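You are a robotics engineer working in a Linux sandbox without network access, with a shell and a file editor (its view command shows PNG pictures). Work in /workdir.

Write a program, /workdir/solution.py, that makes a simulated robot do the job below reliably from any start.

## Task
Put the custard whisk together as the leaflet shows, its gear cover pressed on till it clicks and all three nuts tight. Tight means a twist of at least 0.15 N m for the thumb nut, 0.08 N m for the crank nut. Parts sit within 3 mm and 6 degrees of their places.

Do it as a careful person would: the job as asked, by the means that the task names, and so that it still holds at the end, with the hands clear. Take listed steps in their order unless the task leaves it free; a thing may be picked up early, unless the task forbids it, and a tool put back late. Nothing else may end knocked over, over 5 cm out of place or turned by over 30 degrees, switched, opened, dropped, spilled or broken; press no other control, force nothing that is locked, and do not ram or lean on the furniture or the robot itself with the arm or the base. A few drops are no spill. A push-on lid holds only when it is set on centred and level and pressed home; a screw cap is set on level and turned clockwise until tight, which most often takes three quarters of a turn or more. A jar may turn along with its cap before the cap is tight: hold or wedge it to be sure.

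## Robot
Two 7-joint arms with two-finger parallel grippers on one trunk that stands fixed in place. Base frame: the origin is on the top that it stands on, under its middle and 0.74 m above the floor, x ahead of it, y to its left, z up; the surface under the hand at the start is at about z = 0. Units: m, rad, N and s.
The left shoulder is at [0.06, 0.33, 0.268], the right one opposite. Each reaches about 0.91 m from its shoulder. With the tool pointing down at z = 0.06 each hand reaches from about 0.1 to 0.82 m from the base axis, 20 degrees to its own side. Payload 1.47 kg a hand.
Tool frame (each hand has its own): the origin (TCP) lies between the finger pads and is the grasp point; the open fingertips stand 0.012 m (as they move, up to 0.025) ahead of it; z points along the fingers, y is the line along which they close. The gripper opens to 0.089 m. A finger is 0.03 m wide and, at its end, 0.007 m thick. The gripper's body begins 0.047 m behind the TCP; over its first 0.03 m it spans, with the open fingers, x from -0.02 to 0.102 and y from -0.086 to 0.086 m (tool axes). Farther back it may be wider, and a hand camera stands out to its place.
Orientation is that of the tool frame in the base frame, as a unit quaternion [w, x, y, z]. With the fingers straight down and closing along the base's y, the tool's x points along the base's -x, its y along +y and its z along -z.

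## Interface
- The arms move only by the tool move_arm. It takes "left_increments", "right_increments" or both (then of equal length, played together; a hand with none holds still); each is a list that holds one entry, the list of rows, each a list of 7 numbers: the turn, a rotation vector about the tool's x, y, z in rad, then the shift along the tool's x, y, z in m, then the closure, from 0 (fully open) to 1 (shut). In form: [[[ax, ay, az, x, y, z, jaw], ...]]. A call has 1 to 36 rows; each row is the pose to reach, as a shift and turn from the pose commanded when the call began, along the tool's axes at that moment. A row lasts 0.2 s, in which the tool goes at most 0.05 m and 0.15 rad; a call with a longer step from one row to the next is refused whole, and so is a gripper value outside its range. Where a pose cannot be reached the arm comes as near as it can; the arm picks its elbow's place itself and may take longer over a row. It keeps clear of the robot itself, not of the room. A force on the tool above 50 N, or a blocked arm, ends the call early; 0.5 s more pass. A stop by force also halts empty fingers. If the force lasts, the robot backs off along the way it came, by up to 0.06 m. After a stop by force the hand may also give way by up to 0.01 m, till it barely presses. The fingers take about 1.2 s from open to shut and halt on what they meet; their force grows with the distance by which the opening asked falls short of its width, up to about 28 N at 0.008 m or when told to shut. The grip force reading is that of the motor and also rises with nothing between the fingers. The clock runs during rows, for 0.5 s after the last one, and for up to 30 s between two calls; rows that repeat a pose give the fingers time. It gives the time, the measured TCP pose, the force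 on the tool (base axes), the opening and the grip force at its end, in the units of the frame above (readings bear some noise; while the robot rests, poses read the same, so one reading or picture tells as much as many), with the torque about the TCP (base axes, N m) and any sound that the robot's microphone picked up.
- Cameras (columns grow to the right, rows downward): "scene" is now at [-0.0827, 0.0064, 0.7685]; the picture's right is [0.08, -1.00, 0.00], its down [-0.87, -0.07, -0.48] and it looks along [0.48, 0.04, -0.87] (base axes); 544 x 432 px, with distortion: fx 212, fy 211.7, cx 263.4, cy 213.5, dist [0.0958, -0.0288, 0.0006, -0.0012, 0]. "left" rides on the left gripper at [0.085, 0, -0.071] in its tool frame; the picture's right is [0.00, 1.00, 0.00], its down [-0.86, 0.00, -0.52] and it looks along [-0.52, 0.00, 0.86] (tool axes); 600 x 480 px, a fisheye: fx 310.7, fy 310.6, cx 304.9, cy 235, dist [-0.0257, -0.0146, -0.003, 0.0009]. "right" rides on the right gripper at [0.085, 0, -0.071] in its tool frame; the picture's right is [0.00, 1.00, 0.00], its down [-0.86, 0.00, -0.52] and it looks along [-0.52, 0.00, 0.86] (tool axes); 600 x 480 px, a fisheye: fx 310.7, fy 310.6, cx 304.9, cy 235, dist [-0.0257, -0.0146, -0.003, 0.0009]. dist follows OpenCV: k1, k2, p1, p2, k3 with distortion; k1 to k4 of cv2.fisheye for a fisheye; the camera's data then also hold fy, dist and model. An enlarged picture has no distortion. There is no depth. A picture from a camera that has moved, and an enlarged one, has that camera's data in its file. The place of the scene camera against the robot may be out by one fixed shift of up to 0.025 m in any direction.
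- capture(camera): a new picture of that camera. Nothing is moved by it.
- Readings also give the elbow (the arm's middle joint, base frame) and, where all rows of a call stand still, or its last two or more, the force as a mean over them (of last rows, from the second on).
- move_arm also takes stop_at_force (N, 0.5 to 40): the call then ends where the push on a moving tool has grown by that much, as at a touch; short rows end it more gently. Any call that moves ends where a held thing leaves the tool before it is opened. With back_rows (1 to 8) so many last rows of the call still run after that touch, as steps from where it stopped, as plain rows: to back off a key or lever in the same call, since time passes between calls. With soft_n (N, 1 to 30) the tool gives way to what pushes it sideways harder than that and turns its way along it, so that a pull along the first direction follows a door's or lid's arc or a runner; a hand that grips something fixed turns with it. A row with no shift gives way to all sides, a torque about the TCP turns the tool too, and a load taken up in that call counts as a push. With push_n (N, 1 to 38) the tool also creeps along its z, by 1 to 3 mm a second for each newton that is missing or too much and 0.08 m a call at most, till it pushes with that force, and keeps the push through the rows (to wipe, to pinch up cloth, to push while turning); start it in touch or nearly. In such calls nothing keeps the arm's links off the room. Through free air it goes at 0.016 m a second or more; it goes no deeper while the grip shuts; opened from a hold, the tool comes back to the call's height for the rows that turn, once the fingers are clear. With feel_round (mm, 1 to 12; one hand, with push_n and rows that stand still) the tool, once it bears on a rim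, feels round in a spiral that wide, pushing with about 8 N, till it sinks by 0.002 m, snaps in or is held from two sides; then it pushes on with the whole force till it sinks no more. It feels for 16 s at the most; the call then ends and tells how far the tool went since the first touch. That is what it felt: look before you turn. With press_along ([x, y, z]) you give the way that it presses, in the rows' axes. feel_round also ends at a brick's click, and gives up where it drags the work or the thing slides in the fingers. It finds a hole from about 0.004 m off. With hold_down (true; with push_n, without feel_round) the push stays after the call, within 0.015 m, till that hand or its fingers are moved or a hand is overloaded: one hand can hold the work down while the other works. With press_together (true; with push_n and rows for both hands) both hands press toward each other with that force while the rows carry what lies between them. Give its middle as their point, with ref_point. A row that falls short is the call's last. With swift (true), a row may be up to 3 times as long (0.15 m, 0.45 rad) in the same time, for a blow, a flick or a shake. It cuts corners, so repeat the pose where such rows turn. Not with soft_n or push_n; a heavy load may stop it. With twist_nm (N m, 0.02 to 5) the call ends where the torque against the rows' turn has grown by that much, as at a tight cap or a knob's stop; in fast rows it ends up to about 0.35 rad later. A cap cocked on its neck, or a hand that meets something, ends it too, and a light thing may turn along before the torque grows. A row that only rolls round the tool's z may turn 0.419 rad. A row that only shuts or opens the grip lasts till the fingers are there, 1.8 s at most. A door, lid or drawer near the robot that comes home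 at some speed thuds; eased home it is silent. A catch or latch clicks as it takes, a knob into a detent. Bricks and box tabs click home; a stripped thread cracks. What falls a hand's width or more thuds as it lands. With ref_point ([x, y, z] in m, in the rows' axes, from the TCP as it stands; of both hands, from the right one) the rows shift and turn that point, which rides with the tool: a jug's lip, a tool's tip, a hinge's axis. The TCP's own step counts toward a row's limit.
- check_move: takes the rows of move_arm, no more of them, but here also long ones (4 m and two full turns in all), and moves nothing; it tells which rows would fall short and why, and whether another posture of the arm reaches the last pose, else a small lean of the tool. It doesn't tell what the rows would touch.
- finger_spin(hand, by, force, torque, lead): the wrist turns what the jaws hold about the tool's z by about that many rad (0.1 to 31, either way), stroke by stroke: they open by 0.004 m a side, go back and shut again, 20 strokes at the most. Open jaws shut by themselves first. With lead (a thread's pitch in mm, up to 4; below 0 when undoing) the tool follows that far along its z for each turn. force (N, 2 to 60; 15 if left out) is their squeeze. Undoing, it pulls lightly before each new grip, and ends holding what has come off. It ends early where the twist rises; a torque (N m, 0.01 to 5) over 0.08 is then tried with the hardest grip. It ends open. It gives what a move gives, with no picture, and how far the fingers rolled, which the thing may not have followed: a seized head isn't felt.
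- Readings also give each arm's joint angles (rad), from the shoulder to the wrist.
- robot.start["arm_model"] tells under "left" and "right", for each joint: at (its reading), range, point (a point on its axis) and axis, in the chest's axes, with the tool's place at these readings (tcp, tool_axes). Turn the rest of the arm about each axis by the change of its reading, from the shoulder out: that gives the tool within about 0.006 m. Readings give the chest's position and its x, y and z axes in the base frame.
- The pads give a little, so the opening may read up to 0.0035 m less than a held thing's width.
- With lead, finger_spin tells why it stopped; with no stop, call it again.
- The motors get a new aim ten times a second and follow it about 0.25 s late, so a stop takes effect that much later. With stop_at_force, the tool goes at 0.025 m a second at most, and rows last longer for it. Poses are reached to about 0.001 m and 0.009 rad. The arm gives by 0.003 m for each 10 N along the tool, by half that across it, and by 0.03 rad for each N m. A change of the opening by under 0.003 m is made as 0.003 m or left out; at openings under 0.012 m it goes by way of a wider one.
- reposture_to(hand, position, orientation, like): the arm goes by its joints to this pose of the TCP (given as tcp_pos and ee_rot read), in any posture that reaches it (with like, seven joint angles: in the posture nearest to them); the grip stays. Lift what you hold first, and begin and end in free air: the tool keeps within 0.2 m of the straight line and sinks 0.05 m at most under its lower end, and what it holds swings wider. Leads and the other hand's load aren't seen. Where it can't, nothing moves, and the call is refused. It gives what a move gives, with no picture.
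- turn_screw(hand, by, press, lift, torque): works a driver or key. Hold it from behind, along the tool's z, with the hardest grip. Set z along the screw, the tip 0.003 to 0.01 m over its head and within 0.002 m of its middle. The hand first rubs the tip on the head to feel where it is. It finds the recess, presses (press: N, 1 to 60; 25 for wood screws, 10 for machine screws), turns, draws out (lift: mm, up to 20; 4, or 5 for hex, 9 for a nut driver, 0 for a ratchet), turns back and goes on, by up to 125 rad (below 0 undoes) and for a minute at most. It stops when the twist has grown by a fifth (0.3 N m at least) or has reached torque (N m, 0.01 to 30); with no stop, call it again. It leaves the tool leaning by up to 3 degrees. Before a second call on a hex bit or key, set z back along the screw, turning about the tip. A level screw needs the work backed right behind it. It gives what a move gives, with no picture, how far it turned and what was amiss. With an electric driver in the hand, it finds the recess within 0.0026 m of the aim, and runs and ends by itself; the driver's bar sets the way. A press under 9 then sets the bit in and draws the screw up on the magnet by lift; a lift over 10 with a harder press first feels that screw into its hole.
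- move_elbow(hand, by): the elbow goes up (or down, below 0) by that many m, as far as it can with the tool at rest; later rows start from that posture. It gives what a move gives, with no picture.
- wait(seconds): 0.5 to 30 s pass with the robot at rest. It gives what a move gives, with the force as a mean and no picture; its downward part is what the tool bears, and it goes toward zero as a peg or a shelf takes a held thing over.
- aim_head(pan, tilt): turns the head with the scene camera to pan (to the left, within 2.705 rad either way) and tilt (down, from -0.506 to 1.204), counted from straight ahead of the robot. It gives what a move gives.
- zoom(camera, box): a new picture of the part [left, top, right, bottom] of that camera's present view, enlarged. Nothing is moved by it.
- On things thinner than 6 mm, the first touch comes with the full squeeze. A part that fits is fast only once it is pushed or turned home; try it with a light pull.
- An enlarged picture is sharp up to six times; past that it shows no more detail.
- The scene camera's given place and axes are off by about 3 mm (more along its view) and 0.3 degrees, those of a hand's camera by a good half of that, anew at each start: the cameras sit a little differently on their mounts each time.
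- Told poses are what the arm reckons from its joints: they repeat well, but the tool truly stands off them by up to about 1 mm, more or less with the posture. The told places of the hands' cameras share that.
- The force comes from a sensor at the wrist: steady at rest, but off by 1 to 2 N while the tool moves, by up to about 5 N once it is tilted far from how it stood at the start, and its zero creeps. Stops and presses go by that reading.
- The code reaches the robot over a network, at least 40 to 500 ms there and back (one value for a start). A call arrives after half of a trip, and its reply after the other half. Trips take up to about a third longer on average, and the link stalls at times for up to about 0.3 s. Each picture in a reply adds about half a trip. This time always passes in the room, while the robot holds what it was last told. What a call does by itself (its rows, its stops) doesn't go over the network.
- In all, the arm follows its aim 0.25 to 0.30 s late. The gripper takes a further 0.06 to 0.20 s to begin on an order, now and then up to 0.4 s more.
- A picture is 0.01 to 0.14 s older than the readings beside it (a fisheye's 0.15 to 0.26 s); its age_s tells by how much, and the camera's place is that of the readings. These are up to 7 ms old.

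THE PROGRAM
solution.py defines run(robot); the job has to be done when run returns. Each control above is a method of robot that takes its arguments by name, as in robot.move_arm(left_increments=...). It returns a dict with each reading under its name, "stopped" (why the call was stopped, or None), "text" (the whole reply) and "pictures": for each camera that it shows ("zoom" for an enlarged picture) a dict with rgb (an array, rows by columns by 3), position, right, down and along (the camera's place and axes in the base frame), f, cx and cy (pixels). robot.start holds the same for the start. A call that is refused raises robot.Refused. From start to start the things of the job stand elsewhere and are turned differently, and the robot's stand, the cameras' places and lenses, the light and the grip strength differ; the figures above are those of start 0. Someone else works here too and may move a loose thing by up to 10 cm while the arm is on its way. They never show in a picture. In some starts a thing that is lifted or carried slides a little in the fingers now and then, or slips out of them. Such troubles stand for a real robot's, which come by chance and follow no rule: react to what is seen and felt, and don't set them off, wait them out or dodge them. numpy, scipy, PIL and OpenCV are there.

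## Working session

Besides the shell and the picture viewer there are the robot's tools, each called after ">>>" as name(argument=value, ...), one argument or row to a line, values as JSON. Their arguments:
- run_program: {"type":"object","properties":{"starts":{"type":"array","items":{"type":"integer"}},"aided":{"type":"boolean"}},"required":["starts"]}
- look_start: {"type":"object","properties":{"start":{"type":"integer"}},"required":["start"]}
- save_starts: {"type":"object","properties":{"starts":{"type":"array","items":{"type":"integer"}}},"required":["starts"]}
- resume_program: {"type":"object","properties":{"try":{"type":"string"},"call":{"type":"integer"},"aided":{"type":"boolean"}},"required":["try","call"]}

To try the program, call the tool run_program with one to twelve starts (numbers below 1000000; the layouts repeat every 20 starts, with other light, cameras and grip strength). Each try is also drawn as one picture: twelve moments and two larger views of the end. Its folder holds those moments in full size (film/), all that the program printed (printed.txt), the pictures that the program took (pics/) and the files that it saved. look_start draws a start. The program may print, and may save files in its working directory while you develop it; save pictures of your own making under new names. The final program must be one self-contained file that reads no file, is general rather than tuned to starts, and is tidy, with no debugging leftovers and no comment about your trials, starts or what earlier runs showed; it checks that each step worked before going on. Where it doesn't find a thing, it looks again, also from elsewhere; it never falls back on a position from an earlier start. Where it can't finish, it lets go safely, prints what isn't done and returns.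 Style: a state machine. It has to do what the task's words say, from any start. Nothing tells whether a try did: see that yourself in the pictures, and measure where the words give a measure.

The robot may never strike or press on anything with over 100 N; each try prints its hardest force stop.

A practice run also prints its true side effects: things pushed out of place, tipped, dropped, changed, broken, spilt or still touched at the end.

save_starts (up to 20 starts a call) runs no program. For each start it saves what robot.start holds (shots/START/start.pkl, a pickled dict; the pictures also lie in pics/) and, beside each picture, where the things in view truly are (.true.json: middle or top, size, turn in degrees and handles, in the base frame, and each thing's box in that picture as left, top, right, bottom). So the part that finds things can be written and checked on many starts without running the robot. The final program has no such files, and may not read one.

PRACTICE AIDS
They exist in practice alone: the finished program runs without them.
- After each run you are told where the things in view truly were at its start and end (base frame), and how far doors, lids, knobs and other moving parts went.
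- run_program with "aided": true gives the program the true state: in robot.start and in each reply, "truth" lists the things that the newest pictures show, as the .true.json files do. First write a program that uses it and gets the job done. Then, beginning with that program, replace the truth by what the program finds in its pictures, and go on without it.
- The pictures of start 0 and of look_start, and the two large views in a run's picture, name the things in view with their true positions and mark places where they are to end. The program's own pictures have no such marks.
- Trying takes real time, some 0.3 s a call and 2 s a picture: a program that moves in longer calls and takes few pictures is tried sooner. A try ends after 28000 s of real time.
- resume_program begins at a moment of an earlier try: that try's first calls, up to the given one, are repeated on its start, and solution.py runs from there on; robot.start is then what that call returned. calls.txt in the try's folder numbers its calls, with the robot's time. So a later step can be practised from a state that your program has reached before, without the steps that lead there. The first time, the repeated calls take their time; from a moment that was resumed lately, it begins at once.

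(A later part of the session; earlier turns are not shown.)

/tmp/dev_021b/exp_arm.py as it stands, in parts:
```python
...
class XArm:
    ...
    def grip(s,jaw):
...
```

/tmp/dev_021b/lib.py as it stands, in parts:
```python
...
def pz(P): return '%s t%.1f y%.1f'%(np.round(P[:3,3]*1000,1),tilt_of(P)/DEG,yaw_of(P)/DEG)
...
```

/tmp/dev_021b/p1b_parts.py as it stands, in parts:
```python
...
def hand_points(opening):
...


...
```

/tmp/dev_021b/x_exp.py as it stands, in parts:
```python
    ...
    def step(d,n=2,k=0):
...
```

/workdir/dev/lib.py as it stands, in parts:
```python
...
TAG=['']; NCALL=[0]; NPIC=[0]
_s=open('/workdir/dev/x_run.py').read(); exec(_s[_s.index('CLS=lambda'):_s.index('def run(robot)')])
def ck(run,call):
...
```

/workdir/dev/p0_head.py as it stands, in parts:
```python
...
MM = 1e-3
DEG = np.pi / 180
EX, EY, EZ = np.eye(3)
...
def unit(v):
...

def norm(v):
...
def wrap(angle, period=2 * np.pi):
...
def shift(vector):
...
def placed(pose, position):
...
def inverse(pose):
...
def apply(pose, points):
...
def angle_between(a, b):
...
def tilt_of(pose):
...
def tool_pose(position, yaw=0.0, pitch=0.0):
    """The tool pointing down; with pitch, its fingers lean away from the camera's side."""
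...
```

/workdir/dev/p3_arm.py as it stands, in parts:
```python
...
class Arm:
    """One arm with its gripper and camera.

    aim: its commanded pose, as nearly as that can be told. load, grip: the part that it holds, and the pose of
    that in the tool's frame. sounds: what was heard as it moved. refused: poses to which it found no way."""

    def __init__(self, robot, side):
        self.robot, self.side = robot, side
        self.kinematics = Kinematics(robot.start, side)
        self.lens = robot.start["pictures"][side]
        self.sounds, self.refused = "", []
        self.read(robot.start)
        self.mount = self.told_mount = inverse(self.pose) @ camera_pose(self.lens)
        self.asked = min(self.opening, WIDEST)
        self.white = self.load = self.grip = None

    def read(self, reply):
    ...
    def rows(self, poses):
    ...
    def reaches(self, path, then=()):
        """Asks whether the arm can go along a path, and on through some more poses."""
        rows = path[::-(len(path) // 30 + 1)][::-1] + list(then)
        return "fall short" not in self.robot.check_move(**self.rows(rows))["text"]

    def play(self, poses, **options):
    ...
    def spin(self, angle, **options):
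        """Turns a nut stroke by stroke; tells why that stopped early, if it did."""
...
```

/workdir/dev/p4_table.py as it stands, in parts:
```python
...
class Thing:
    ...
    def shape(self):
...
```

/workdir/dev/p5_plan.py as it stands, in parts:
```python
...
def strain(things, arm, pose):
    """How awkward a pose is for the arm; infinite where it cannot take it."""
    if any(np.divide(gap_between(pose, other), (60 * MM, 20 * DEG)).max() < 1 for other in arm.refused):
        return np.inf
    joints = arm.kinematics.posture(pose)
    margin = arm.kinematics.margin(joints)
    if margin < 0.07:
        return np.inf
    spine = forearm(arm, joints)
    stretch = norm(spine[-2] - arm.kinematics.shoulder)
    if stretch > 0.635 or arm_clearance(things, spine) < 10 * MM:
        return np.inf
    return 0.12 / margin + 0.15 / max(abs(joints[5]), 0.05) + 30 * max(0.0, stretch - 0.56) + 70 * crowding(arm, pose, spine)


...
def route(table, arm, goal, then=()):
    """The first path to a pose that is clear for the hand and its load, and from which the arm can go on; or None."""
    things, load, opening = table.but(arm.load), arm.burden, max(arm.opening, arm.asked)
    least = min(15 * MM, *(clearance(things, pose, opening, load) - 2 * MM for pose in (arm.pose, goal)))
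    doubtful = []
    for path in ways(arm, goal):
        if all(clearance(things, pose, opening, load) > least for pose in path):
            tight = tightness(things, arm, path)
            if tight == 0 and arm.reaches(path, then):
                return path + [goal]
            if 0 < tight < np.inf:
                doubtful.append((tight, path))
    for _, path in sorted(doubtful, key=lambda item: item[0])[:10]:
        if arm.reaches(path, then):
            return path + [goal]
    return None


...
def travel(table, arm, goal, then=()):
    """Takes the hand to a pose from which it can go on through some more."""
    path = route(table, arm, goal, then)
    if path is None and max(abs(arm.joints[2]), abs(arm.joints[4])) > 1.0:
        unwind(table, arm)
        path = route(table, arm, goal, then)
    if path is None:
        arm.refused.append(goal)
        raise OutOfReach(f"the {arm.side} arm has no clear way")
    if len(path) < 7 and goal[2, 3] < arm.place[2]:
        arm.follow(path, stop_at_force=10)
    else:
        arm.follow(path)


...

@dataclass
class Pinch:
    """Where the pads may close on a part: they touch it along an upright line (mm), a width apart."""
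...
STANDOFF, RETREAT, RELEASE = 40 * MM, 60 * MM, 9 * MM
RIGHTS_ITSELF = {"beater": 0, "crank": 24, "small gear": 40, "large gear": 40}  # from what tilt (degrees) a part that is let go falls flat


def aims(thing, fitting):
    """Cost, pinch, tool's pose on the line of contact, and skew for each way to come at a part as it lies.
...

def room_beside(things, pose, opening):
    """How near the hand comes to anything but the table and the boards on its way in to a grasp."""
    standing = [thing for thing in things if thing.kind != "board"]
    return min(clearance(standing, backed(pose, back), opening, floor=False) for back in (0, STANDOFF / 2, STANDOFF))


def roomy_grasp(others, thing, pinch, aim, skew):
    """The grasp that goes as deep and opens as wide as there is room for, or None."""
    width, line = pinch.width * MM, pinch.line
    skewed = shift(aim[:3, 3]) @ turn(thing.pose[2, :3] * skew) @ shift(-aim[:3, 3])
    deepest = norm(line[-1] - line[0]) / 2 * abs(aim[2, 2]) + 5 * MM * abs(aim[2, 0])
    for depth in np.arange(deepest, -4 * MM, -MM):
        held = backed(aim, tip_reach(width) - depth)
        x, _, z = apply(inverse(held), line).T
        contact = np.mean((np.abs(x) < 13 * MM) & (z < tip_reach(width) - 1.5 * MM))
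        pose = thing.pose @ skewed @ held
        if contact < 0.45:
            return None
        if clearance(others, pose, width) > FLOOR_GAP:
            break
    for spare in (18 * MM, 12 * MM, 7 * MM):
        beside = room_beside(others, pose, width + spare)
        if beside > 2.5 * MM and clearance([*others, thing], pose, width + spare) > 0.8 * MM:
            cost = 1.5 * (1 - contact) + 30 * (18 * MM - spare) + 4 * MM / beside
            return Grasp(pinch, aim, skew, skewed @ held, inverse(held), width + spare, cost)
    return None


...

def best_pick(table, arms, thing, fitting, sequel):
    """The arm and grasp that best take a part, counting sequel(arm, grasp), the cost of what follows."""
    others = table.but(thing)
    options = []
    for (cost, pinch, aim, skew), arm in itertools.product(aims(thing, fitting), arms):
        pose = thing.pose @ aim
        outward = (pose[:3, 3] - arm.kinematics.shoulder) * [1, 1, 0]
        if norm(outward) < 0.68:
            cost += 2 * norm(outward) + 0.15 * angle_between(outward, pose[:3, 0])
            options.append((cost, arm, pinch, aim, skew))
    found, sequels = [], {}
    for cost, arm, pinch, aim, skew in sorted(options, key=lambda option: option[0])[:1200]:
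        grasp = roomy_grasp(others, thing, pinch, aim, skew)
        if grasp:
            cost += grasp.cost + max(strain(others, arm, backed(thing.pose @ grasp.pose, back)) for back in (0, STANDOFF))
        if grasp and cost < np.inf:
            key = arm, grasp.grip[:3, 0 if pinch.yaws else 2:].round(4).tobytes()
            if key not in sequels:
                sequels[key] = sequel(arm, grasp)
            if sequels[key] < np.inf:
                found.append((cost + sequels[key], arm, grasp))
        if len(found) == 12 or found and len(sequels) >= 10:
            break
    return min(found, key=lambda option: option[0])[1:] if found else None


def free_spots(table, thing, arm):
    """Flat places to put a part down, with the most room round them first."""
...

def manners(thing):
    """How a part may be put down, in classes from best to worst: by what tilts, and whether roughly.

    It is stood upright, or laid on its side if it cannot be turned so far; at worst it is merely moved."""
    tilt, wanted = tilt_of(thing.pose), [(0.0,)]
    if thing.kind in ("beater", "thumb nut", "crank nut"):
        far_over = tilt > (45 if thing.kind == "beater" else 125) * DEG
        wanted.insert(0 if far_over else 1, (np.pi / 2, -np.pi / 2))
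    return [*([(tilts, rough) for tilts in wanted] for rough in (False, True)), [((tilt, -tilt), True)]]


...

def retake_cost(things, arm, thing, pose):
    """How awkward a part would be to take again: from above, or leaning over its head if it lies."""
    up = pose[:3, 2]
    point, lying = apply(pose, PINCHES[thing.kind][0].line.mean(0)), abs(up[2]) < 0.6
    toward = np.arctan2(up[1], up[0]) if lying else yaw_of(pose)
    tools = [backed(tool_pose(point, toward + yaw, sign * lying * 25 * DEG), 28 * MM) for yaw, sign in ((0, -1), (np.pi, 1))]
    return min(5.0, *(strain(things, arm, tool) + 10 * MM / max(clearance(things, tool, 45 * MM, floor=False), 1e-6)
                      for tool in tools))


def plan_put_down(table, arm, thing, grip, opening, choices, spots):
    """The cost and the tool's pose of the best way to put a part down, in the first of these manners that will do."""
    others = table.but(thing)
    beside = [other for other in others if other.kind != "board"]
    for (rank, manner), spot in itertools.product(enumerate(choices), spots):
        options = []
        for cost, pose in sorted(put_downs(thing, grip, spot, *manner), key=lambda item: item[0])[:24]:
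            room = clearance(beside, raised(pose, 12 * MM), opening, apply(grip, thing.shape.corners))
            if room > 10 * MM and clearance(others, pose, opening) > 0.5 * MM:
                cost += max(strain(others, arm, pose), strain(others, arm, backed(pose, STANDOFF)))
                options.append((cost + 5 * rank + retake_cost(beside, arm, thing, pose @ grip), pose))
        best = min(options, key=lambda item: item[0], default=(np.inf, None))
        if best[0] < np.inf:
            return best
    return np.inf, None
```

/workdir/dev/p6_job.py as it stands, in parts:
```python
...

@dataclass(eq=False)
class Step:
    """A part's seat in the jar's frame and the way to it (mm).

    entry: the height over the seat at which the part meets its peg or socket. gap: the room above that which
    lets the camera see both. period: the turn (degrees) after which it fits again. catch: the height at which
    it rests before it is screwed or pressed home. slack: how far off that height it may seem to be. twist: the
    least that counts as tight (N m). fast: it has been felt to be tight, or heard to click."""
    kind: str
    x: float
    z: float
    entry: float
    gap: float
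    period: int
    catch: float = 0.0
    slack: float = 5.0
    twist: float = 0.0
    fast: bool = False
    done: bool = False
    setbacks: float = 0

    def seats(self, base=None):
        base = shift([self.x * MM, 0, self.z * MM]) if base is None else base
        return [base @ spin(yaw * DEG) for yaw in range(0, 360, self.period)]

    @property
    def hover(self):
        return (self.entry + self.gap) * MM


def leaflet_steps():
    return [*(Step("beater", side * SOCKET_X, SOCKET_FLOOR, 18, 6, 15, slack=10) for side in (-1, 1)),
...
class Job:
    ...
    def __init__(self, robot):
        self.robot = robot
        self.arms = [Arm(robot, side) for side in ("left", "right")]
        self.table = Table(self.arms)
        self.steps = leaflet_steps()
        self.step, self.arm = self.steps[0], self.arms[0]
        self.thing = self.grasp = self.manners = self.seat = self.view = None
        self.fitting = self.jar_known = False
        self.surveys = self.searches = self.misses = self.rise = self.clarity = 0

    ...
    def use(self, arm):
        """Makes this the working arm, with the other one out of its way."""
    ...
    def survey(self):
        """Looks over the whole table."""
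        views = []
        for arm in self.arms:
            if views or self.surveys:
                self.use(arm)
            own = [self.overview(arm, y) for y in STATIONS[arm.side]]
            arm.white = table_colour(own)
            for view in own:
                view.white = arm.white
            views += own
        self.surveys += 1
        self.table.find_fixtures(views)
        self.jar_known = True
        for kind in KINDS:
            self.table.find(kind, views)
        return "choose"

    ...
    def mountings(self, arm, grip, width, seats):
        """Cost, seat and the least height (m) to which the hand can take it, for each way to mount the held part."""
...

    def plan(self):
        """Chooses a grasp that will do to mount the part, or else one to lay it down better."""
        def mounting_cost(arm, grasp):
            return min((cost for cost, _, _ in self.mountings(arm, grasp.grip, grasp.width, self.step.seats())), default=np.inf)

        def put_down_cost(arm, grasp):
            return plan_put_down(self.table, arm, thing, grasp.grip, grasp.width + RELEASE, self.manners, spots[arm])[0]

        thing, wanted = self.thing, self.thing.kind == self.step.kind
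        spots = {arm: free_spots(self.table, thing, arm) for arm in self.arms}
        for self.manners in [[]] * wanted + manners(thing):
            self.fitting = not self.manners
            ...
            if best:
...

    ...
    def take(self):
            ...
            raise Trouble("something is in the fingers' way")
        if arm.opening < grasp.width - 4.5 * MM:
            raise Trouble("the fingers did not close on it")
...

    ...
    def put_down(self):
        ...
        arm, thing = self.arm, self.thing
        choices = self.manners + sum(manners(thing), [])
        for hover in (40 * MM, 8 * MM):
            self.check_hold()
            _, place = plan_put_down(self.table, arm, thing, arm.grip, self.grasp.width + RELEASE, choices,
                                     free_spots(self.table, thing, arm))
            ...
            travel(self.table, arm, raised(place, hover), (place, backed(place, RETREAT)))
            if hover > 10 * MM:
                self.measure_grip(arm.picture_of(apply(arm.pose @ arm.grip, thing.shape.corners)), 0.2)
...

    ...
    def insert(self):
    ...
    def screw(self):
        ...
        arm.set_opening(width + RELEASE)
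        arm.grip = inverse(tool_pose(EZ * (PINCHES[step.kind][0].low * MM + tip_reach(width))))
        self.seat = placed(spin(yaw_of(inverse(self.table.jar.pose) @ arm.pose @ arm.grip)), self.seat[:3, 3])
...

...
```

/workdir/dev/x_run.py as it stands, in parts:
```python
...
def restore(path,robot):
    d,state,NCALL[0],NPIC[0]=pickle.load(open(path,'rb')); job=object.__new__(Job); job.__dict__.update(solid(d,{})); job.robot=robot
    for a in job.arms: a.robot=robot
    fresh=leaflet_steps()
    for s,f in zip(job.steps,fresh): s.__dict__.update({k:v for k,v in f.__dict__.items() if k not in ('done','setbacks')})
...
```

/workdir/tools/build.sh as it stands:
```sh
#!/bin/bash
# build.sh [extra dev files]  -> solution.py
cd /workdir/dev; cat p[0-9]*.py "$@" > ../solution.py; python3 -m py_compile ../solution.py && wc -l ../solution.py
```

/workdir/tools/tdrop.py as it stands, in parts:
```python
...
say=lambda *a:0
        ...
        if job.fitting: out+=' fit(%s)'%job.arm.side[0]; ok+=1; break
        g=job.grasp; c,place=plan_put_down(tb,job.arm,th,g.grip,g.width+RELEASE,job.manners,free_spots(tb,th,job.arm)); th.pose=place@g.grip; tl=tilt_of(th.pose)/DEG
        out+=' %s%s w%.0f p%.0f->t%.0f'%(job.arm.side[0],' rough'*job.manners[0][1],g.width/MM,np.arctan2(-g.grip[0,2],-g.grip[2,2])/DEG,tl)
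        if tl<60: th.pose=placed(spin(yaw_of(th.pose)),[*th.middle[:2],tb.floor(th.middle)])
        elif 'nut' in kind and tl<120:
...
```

View /workdir/v/a.png

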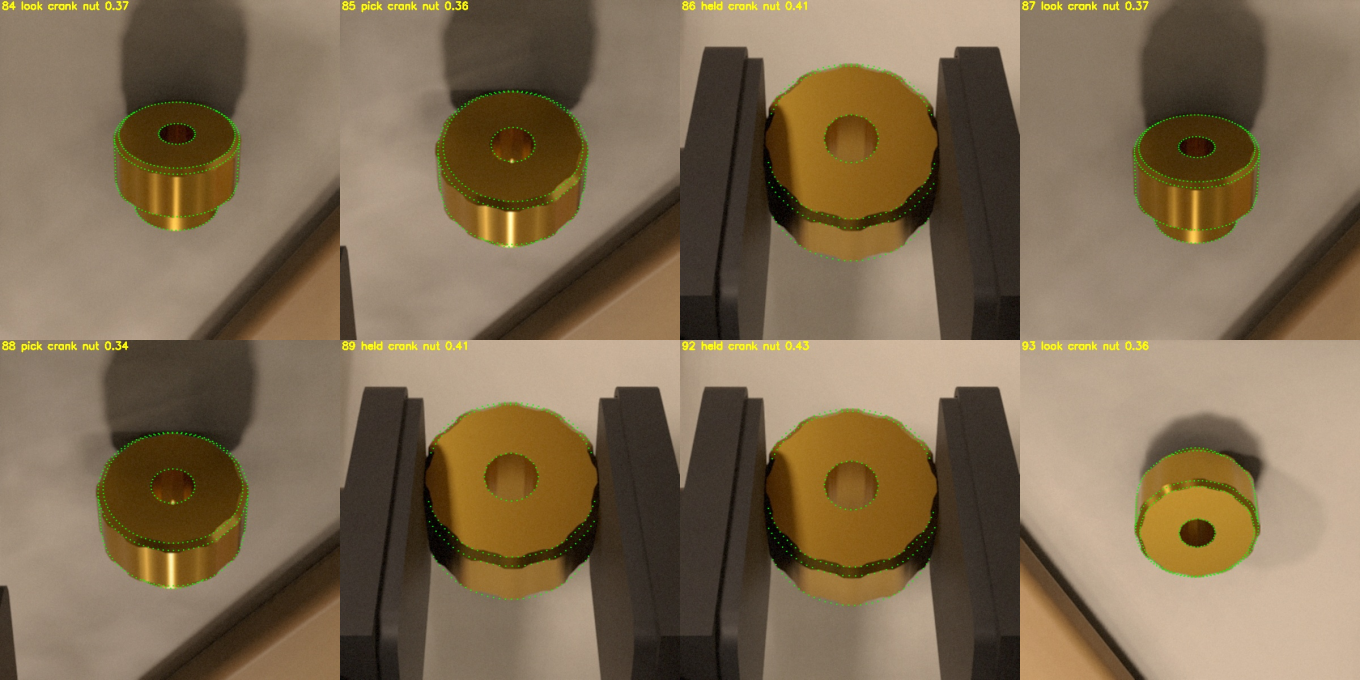

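```bash
cd /workdir; python3 - <<'E'
def sub(f,a,b,n=1):
    s=open(f).read(); assert s.count(a)==n,(f,a,s.count(a)); open(f,'w').write(s.replace(a,b))
def between(f,a,b,new):
    s=open(f).read(); i=s.index(a); j=s.index(b,i); open(f,'w').write(s[:i]+new+s[j:])
P='dev/p5_plan.py'; J='dev/p6_job.py'; A='dev/p3_arm.py'
between(P,'@dataclass\nclass Pinch','@dataclass\nclass Grasp','''@dataclass(eq=False)
class Pinch:
    """Where the pads may close on a part: they touch it along a line, a width apart, or up to some play less (mm).

    yaws: the sides (degrees) from which to come, if not from any. fits: the leans at which it serves for mounting."""
    line: np.ndarray
    width: float
    yaws: range = None
    fits: tuple = (0,)
    play: float = 4.5


def stretch(low, high, x=0.0):
    return np.linspace([x, 0, low], [x, 0, high], 12) * MM


ACROSS = range(0, 360, 180)
PINCHES = {
    "beater": [Pinch(stretch(73, 92), 7.9, fits=range(0, 71, 10)), Pinch(stretch(1, 14), 7.9, fits=())],
    "bridge": [Pinch(stretch(19, 46), 8, range(0, 360, 30)), Pinch(stretch(1.5, 10), 58, ACROSS)],
    "thumb nut": [Pinch(stretch(4.5, 18), 24.7)],
    "crank nut": [Pinch(stretch(4.5, 16), 22.7)],
    "small gear": [Pinch(stretch(2, 11), 33.2, range(0, 360, 30))],
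    "large gear": [Pinch(stretch(23.5, 34), 14, range(0, 360, 60)), Pinch(stretch(2, 11), 48.4, range(0, 360, 20), ())],
    "cover": [Pinch(stretch(7, 25), 58, ACROSS)],
    "crank": [Pinch(stretch(2, 12), 24.2, ACROSS), Pinch(stretch(18, 36, 54), 20.8, range(0, 360, 90), ()),
              Pinch(stretch(1, 7, 28), 12.6, ACROSS, ())],
}


''')
sub(P,'''    stretch = norm(spine[-2] - arm.kinematics.shoulder)
    if stretch > 0.635''','''    reach = norm(spine[-2] - arm.kinematics.shoulder)
    if reach > 0.635''')
sub(P,'max(0.0, stretch - 0.56)','max(0.0, reach - 0.56)')
sub(P,'''def room_beside(''','''def bulk_aims(thing):
    """The same for a hold round the part's bulk, from any side; that serves only to move it."""
    skin = apply(thing.pose, thing.shape.skin)
    for yaw, pitch in itertools.product(np.radians(range(0, 360, 15)), np.radians([0, 20, -20, 40, -40])):
        tool = tool_pose(skin.mean(0), yaw, pitch)
        x, y, z = apply(inverse(tool), skin).T
        between = y[(np.abs(x) < 15 * MM) & (z < 5 * MM)]
        width = np.ptp(between) / MM
        if width < 68:
            tool = tool @ shift(EY * (between.min() + between.max()) / 2)
            line = apply(inverse(thing.pose), tool[:3, 3] + stretch(-5, 5))
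            yield 1 + abs(pitch) + width / 30, Pinch(line, width, ACROSS, (), width - 3), inverse(thing.pose) @ tool, 0


def room_beside(''')
sub(P,'''    deepest = norm(line[-1] - line[0]) / 2 * abs(aim[2, 2]) + 5 * MM * abs(aim[2, 0])
''','''    along = np.abs((line[-1] - line[0]) @ aim[:3, :3])
    deepest = along[2] / 2 + 5 * MM * unit(along)[0]
''')
sub(P,'def best_pick(table, arms, thing, fitting, sequel):','def best_pick(table, arms, thing, candidates, sequel):')
sub(P,'itertools.product(aims(thing, fitting), arms)','itertools.product(candidates, arms)')
between(P,'def manners(','def retake_cost','''def better_tilts(thing):
    """How a part had best be put down: upright, or on its side if it cannot be turned so far."""
    if thing.kind not in ("beater", "thumb nut", "crank nut"):
        return [UPRIGHT]
    far_over = tilt_of(thing.pose) > (45 if thing.kind == "beater" else 125) * DEG
    return [ON_SIDE, UPRIGHT] if far_over else [UPRIGHT, ON_SIDE]


def attitudes(thing, grip, tilts, rough):
    """Costs and attitudes of the tool from which a held part comes to rest at one of these tilts."""
    axis = grip[:3, 2]
    if tilts == AS_IT_IS:
        yield 0.0, placed(thing.pose @ inverse(grip), np.zeros(3))
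    shorts = np.radians(range(0, RIGHTS_ITSELF.get(thing.kind, 16) * (2 if rough else 1) + 1, 8))
    for tilt, short in itertools.product(tilts, shorts):
        pitch = wrap(np.arctan2(-axis[0], -axis[2]) + tilt)
        pitch -= np.sign(pitch) * min(short, abs(pitch))
        if abs(pitch) < 67 * DEG and abs(axis[1]) < 0.3:
            yield 1.5 * abs(pitch) + 2 * short, tool_pose(np.zeros(3), 0, pitch)


def put_downs(thing, grip, spot, tilts, rough):
    """Costs and poses of the tool that leave a held part at a spot; if roughly, it may have to fall a little."""
    for cost, level in attitudes(thing, grip, tilts, rough):
        lowest = apply(level @ grip, thing.shape.corners)[:, 2].min()
        drop = max(0.0, lowest + 0.8 * MM - apply(level, hand_points(25))[:, 2].min())
        if drop < (14 if rough or angle_between(level[:3, 2], -EZ) < 10 * DEG else 4) * MM:
            middle = apply(level @ grip, thing.shape.middle)
            level = shift([-middle[0], -middle[1], drop - lowest]) @ level
            for yaw in np.arange(12) * 30 * DEG:
                yield cost + drop / (5 * MM), shift(spot) @ spin(yaw) @ level


''')
sub(P,'''RIGHTS_ITSELF = {"beater": 0, "crank": 24, "small gear": 40, "large gear": 40}  # from what tilt (degrees) a part that is let go falls flat
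''','''UPRIGHT, ON_SIDE, AS_IT_IS = (0.0,), (np.pi / 2, -np.pi / 2), ()
# From what tilt (degrees) a part that is let go is sure to fall flat.
RIGHTS_ITSELF = {"beater": 0, "crank": 24, "small gear": 40, "large gear": 40}
''')
sub(P,'opening, choices, spots):','opening, manners, spots):')
sub(P,'enumerate(choices), spots','enumerate(manners), spots')
sub(P,'''    doubtful = []
''','''    doubtful, arm.hopeless = [], False
''')
sub(P,'if path is None and max(abs','if path is None and not arm.hopeless and max(abs')
sub(A,'''        return "fall short" not in self.robot.check_move(**self.rows(rows))["text"]
''','''        verdict = self.robot.check_move(**self.rows(rows))["text"]
        self.hopeless = "no clear posture" in verdict
        return "fall short" not in verdict
''')
sub(A,'self.sounds, self.refused = "", []','self.sounds, self.refused, self.hopeless = "", [], False')
sub(A,'''refused: poses to which it found no way."""''','''refused: poses to which it found no way.
    hopeless: no other posture would have helped with the last of those."""''')
between(J,'    def plan(self):','        for arm in self.arms:\n            arm.refused.clear()\n        neighbours','''    def picks(self):
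        """Whether each is for mounting, with the best pick for each purpose in turn, where there is one.

        A part that cannot be mounted as it lies is laid down better, gently or else roughly; at worst, or where
        the arms keep failing to get at it, it is merely moved."""
        def mounting(arm, grasp):
            return min((cost for cost, _, _ in self.mountings(arm, grasp.grip, grasp.width, self.step.seats())), default=np.inf)

        def laying(all_tilts, rough):
            return lambda arm, grasp: plan_put_down(table, arm, thing, grasp.grip, grasp.width + RELEASE,
                                                    [(tilts, rough) for tilts in all_tilts], spots[arm])[0]

        table, thing = self.table, self.thing
        spots = {arm: free_spots(table, thing, arm) for arm in self.arms}
        purposes = [(aims(thing, True), mounting)] if thing.kind == self.step.kind else []
        purposes += [(aims(thing, False), laying(better_tilts(thing), rough)) for rough in (False, True)]
        baulked = sum(norm(pose[:3, 3] - thing.middle) < 0.12 for arm in self.arms for pose in arm.refused) > 3
        purposes.insert(0 if baulked else 3, ([*aims(thing, False), *bulk_aims(thing)], laying([AS_IT_IS], True)))
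        for candidates, sequel in purposes:
            best = best_pick(table, self.arms, thing, candidates, sequel)
            if best:
                yield sequel is mounting, *best

    def plan(self):
        """Chooses how to take the part; if there is no way, a neighbour is to be moved first."""
        thing, wanted = self.thing, self.thing.kind == self.step.kind
        for self.fitting, arm, self.grasp in self.picks():
            self.use(arm)
            say("plan", arm.side, "fitting", self.fitting, "cost %.2f open %.0f" % (self.grasp.cost, self.grasp.opening / MM), "bulk" * int(self.grasp.pinch.play != 4.5), "pitch %.0f" % (np.arctan2(-self.grasp.grip[0, 2], -self.grasp.grip[2, 2]) / DEG), pz(self.thing.pose @ self.grasp.pose))  # DEV
            return "approach"
''')
sub(J,'self.thing = self.grasp = self.manners = self.seat','self.thing = self.grasp = self.seat')
sub(J,'''        choices = self.manners + sum(manners(thing), [])
        for hover in (40 * MM, 8 * MM):''','''        manners = list(itertools.product([*better_tilts(thing), AS_IT_IS], (False, True)))
        for hover in (40 * MM, 20 * MM):''')
sub(J,'self.grasp.width + RELEASE, choices,','self.grasp.width + RELEASE, manners,')
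sub(J,'            if hover > 10 * MM:','            if hover > 30 * MM:')
sub(J,'grasp.width - 4.5 * MM','grasp.width - grasp.pinch.play * MM')
sub(J,'PINCHES[step.kind][0].low * MM','PINCHES[step.kind][0].line[0, 2]')
T='tools/tdrop.py'
sub(T,"job.manners,free_spots(tb,th,job.arm));","list(itertools.product([*better_tilts(th),AS_IT_IS],(False,True))),free_spots(tb,th,job.arm));")
sub(T,"' rough'*job.manners[0][1]","' bulk'*int(g.pinch.play!=4.5)")
sub(T,"if tl<60: th.pose","if tl<60 and g.pinch.play==4.5: th.pose")
sub('dev/x_run.py',"    for a in job.arms: a.robot=robot\n    fresh","    for a in job.arms: a.robot=robot; a.hopeless=False\n    if job.grasp and not hasattr(job.grasp.pinch,'play') or job.grasp and 'low' in job.grasp.pinch.__dict__:\n        p=job.grasp.pinch; job.grasp.pinch=Pinch(stretch(p.low,p.high,p.x),p.width,p.yaws,p.fits)\n    fresh")
E
export OMP_NUM_THREADS=1; ( (timeout 280 python3 tools/tdrop.py 021_start58 275 crank 90 6;  timeout 280 python3 tools/tdrop.py 021_start58 175 "small gear" 90 6) > /tmp/a.txt 2>&1 &  (timeout 280 python3 tools/tdrop.py 021_start58 296 "crank nut" 90 6;  timeout 280 python3 tools/tdrop.py 021_start58 60 "beater" 92 6 ) > /tmp/b.txt 2>&1; wait); cat /tmp/a.txt /tmp/b.txt
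```

```text
crank at [ 527. -173.] y62: FAIL 19s
crank at [472. -70.] y108: l w21 p90->t48 fit(l) 23s
crank at [248. 328.] y19: l w21 p-70->t16 fit(l) 8s
crank at [ 304. -359.] y55: r w21 p70->t24 fit(r) 7s
crank at [ 192. -225.] y180: l w21 p90->t48 fit(l) 13s
crank at [226.   9.] y-97: l bulk w54 p-90->t90 l w21 p-80->t16 fit(l) 65s
ok 5 of 6
small gear at [330. 498.] y52: l w33 p-60->t32 fit(l) 9s
small gear at [ 527. -173.] y152: r bulk w12 p-90->t90 r w33 p-60->t32 fit(r) 25s
small gear at [472. -70.] y-162: r w33 p80->t40 fit(l) 10s
small gear at [248. 328.] y109: l w33 p40->t24 fit(l) 8s
small gear at [ 304. -359.] y145: r w33 p-90->t40 fit(r) 9s
small gear at [226.   9.] y-7: l w33 p-100->t40 fit(r) 7s
ok 6 of 6
crank nut at [330. 498.] y52: l w23 p-60->t16 fit(l) 11s
crank nut at [ 527. -173.] y152: r w23 p40->t16 fit(r) 10s
crank nut at [472. -70.] y-162: l bulk w20 p-90->t90 r w23 p-70->t16 fit(r) 38s
crank nut at [248. 328.] y109: l w23 p-110->t90 l w23 p-70->t16 fit(l) 26s
crank nut at [ 304. -359.] y145: r w23 p100->t90 r w23 p-70->t16 fit(r) 18s
crank nut at [ 192. -225.] y-90: r w23 p110->t90 r w23 p-70->t16 fit(r) 23s
ok 6 of 6
beater at [330. 498.] y52: fit(l) 6s
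beater at [ 527. -173.] y152: r w8 p-90->t90 fit(l) 18s
beater at [472. -70.] y-162: r w8 p90->t90 fit(l) 18s
beater at [226.   9.] y-7: l w8 p80->t90 fit(l) 23s
beater at [ 225. -331.] y-11: fit(r) 6s
beater at [450. 144.] y-30: fit(r) 5s
ok 6 of 6
```

```bash
cd /workdir; ls; ls runs | tail -20; wc -l dev/*.py; cat tools/dev.sh; cat tools/final.sh
```

```text
__pycache__
dev
pics
runs
shots
solution.py
start0
tools
v
019_start36
019_start38
020_start43
020_start47
020_start50
020_start51
020_start52
020_start53
020_start54
020_start55
021_start44
021_start49
021_start56
021_start58
021_start59
021_start67
021_start73
021_start74
022_start59
023_start67
    52 dev/exp_arm.py
    94 dev/lib.py
    32 dev/models_fit.py
   127 dev/p0_head.py
   123 dev/p1_shape.py
   173 dev/p1b_parts.py
   236 dev/p2_vision.py
   231 dev/p3_arm.py
   311 dev/p4_table.py
   399 dev/p5_plan.py
   672 dev/p6_job.py
    32 dev/shim.py
    18 dev/x_exp.py
    66 dev/x_run.py
    22 dev/x_survey.py
  2588 total
#!/bin/bash
# dev.sh 'python options'  -> dev build of solution.py
cd /workdir; tools/build.sh shim.py x_run.py >/dev/null; python3 - "$1" <<'F'
import sys; s=open('solution.py').read(); open('solution.py','w').write(s.replace('#OPTIONS',sys.argv[1]))
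F
python3 -m py_compile solution.py; wc -l solution.py
#!/bin/bash
cd /workdir; cat dev/p[0-9]*.py | grep -v '# DEV$' > ${1:-solution.py}; python3 -m py_compile ${1:-solution.py} && wc -l ${1:-solution.py}; grep -n -E 'say\(|note\(|TAG|SPIN_BY|traceback' ${1:-solution.py}
```

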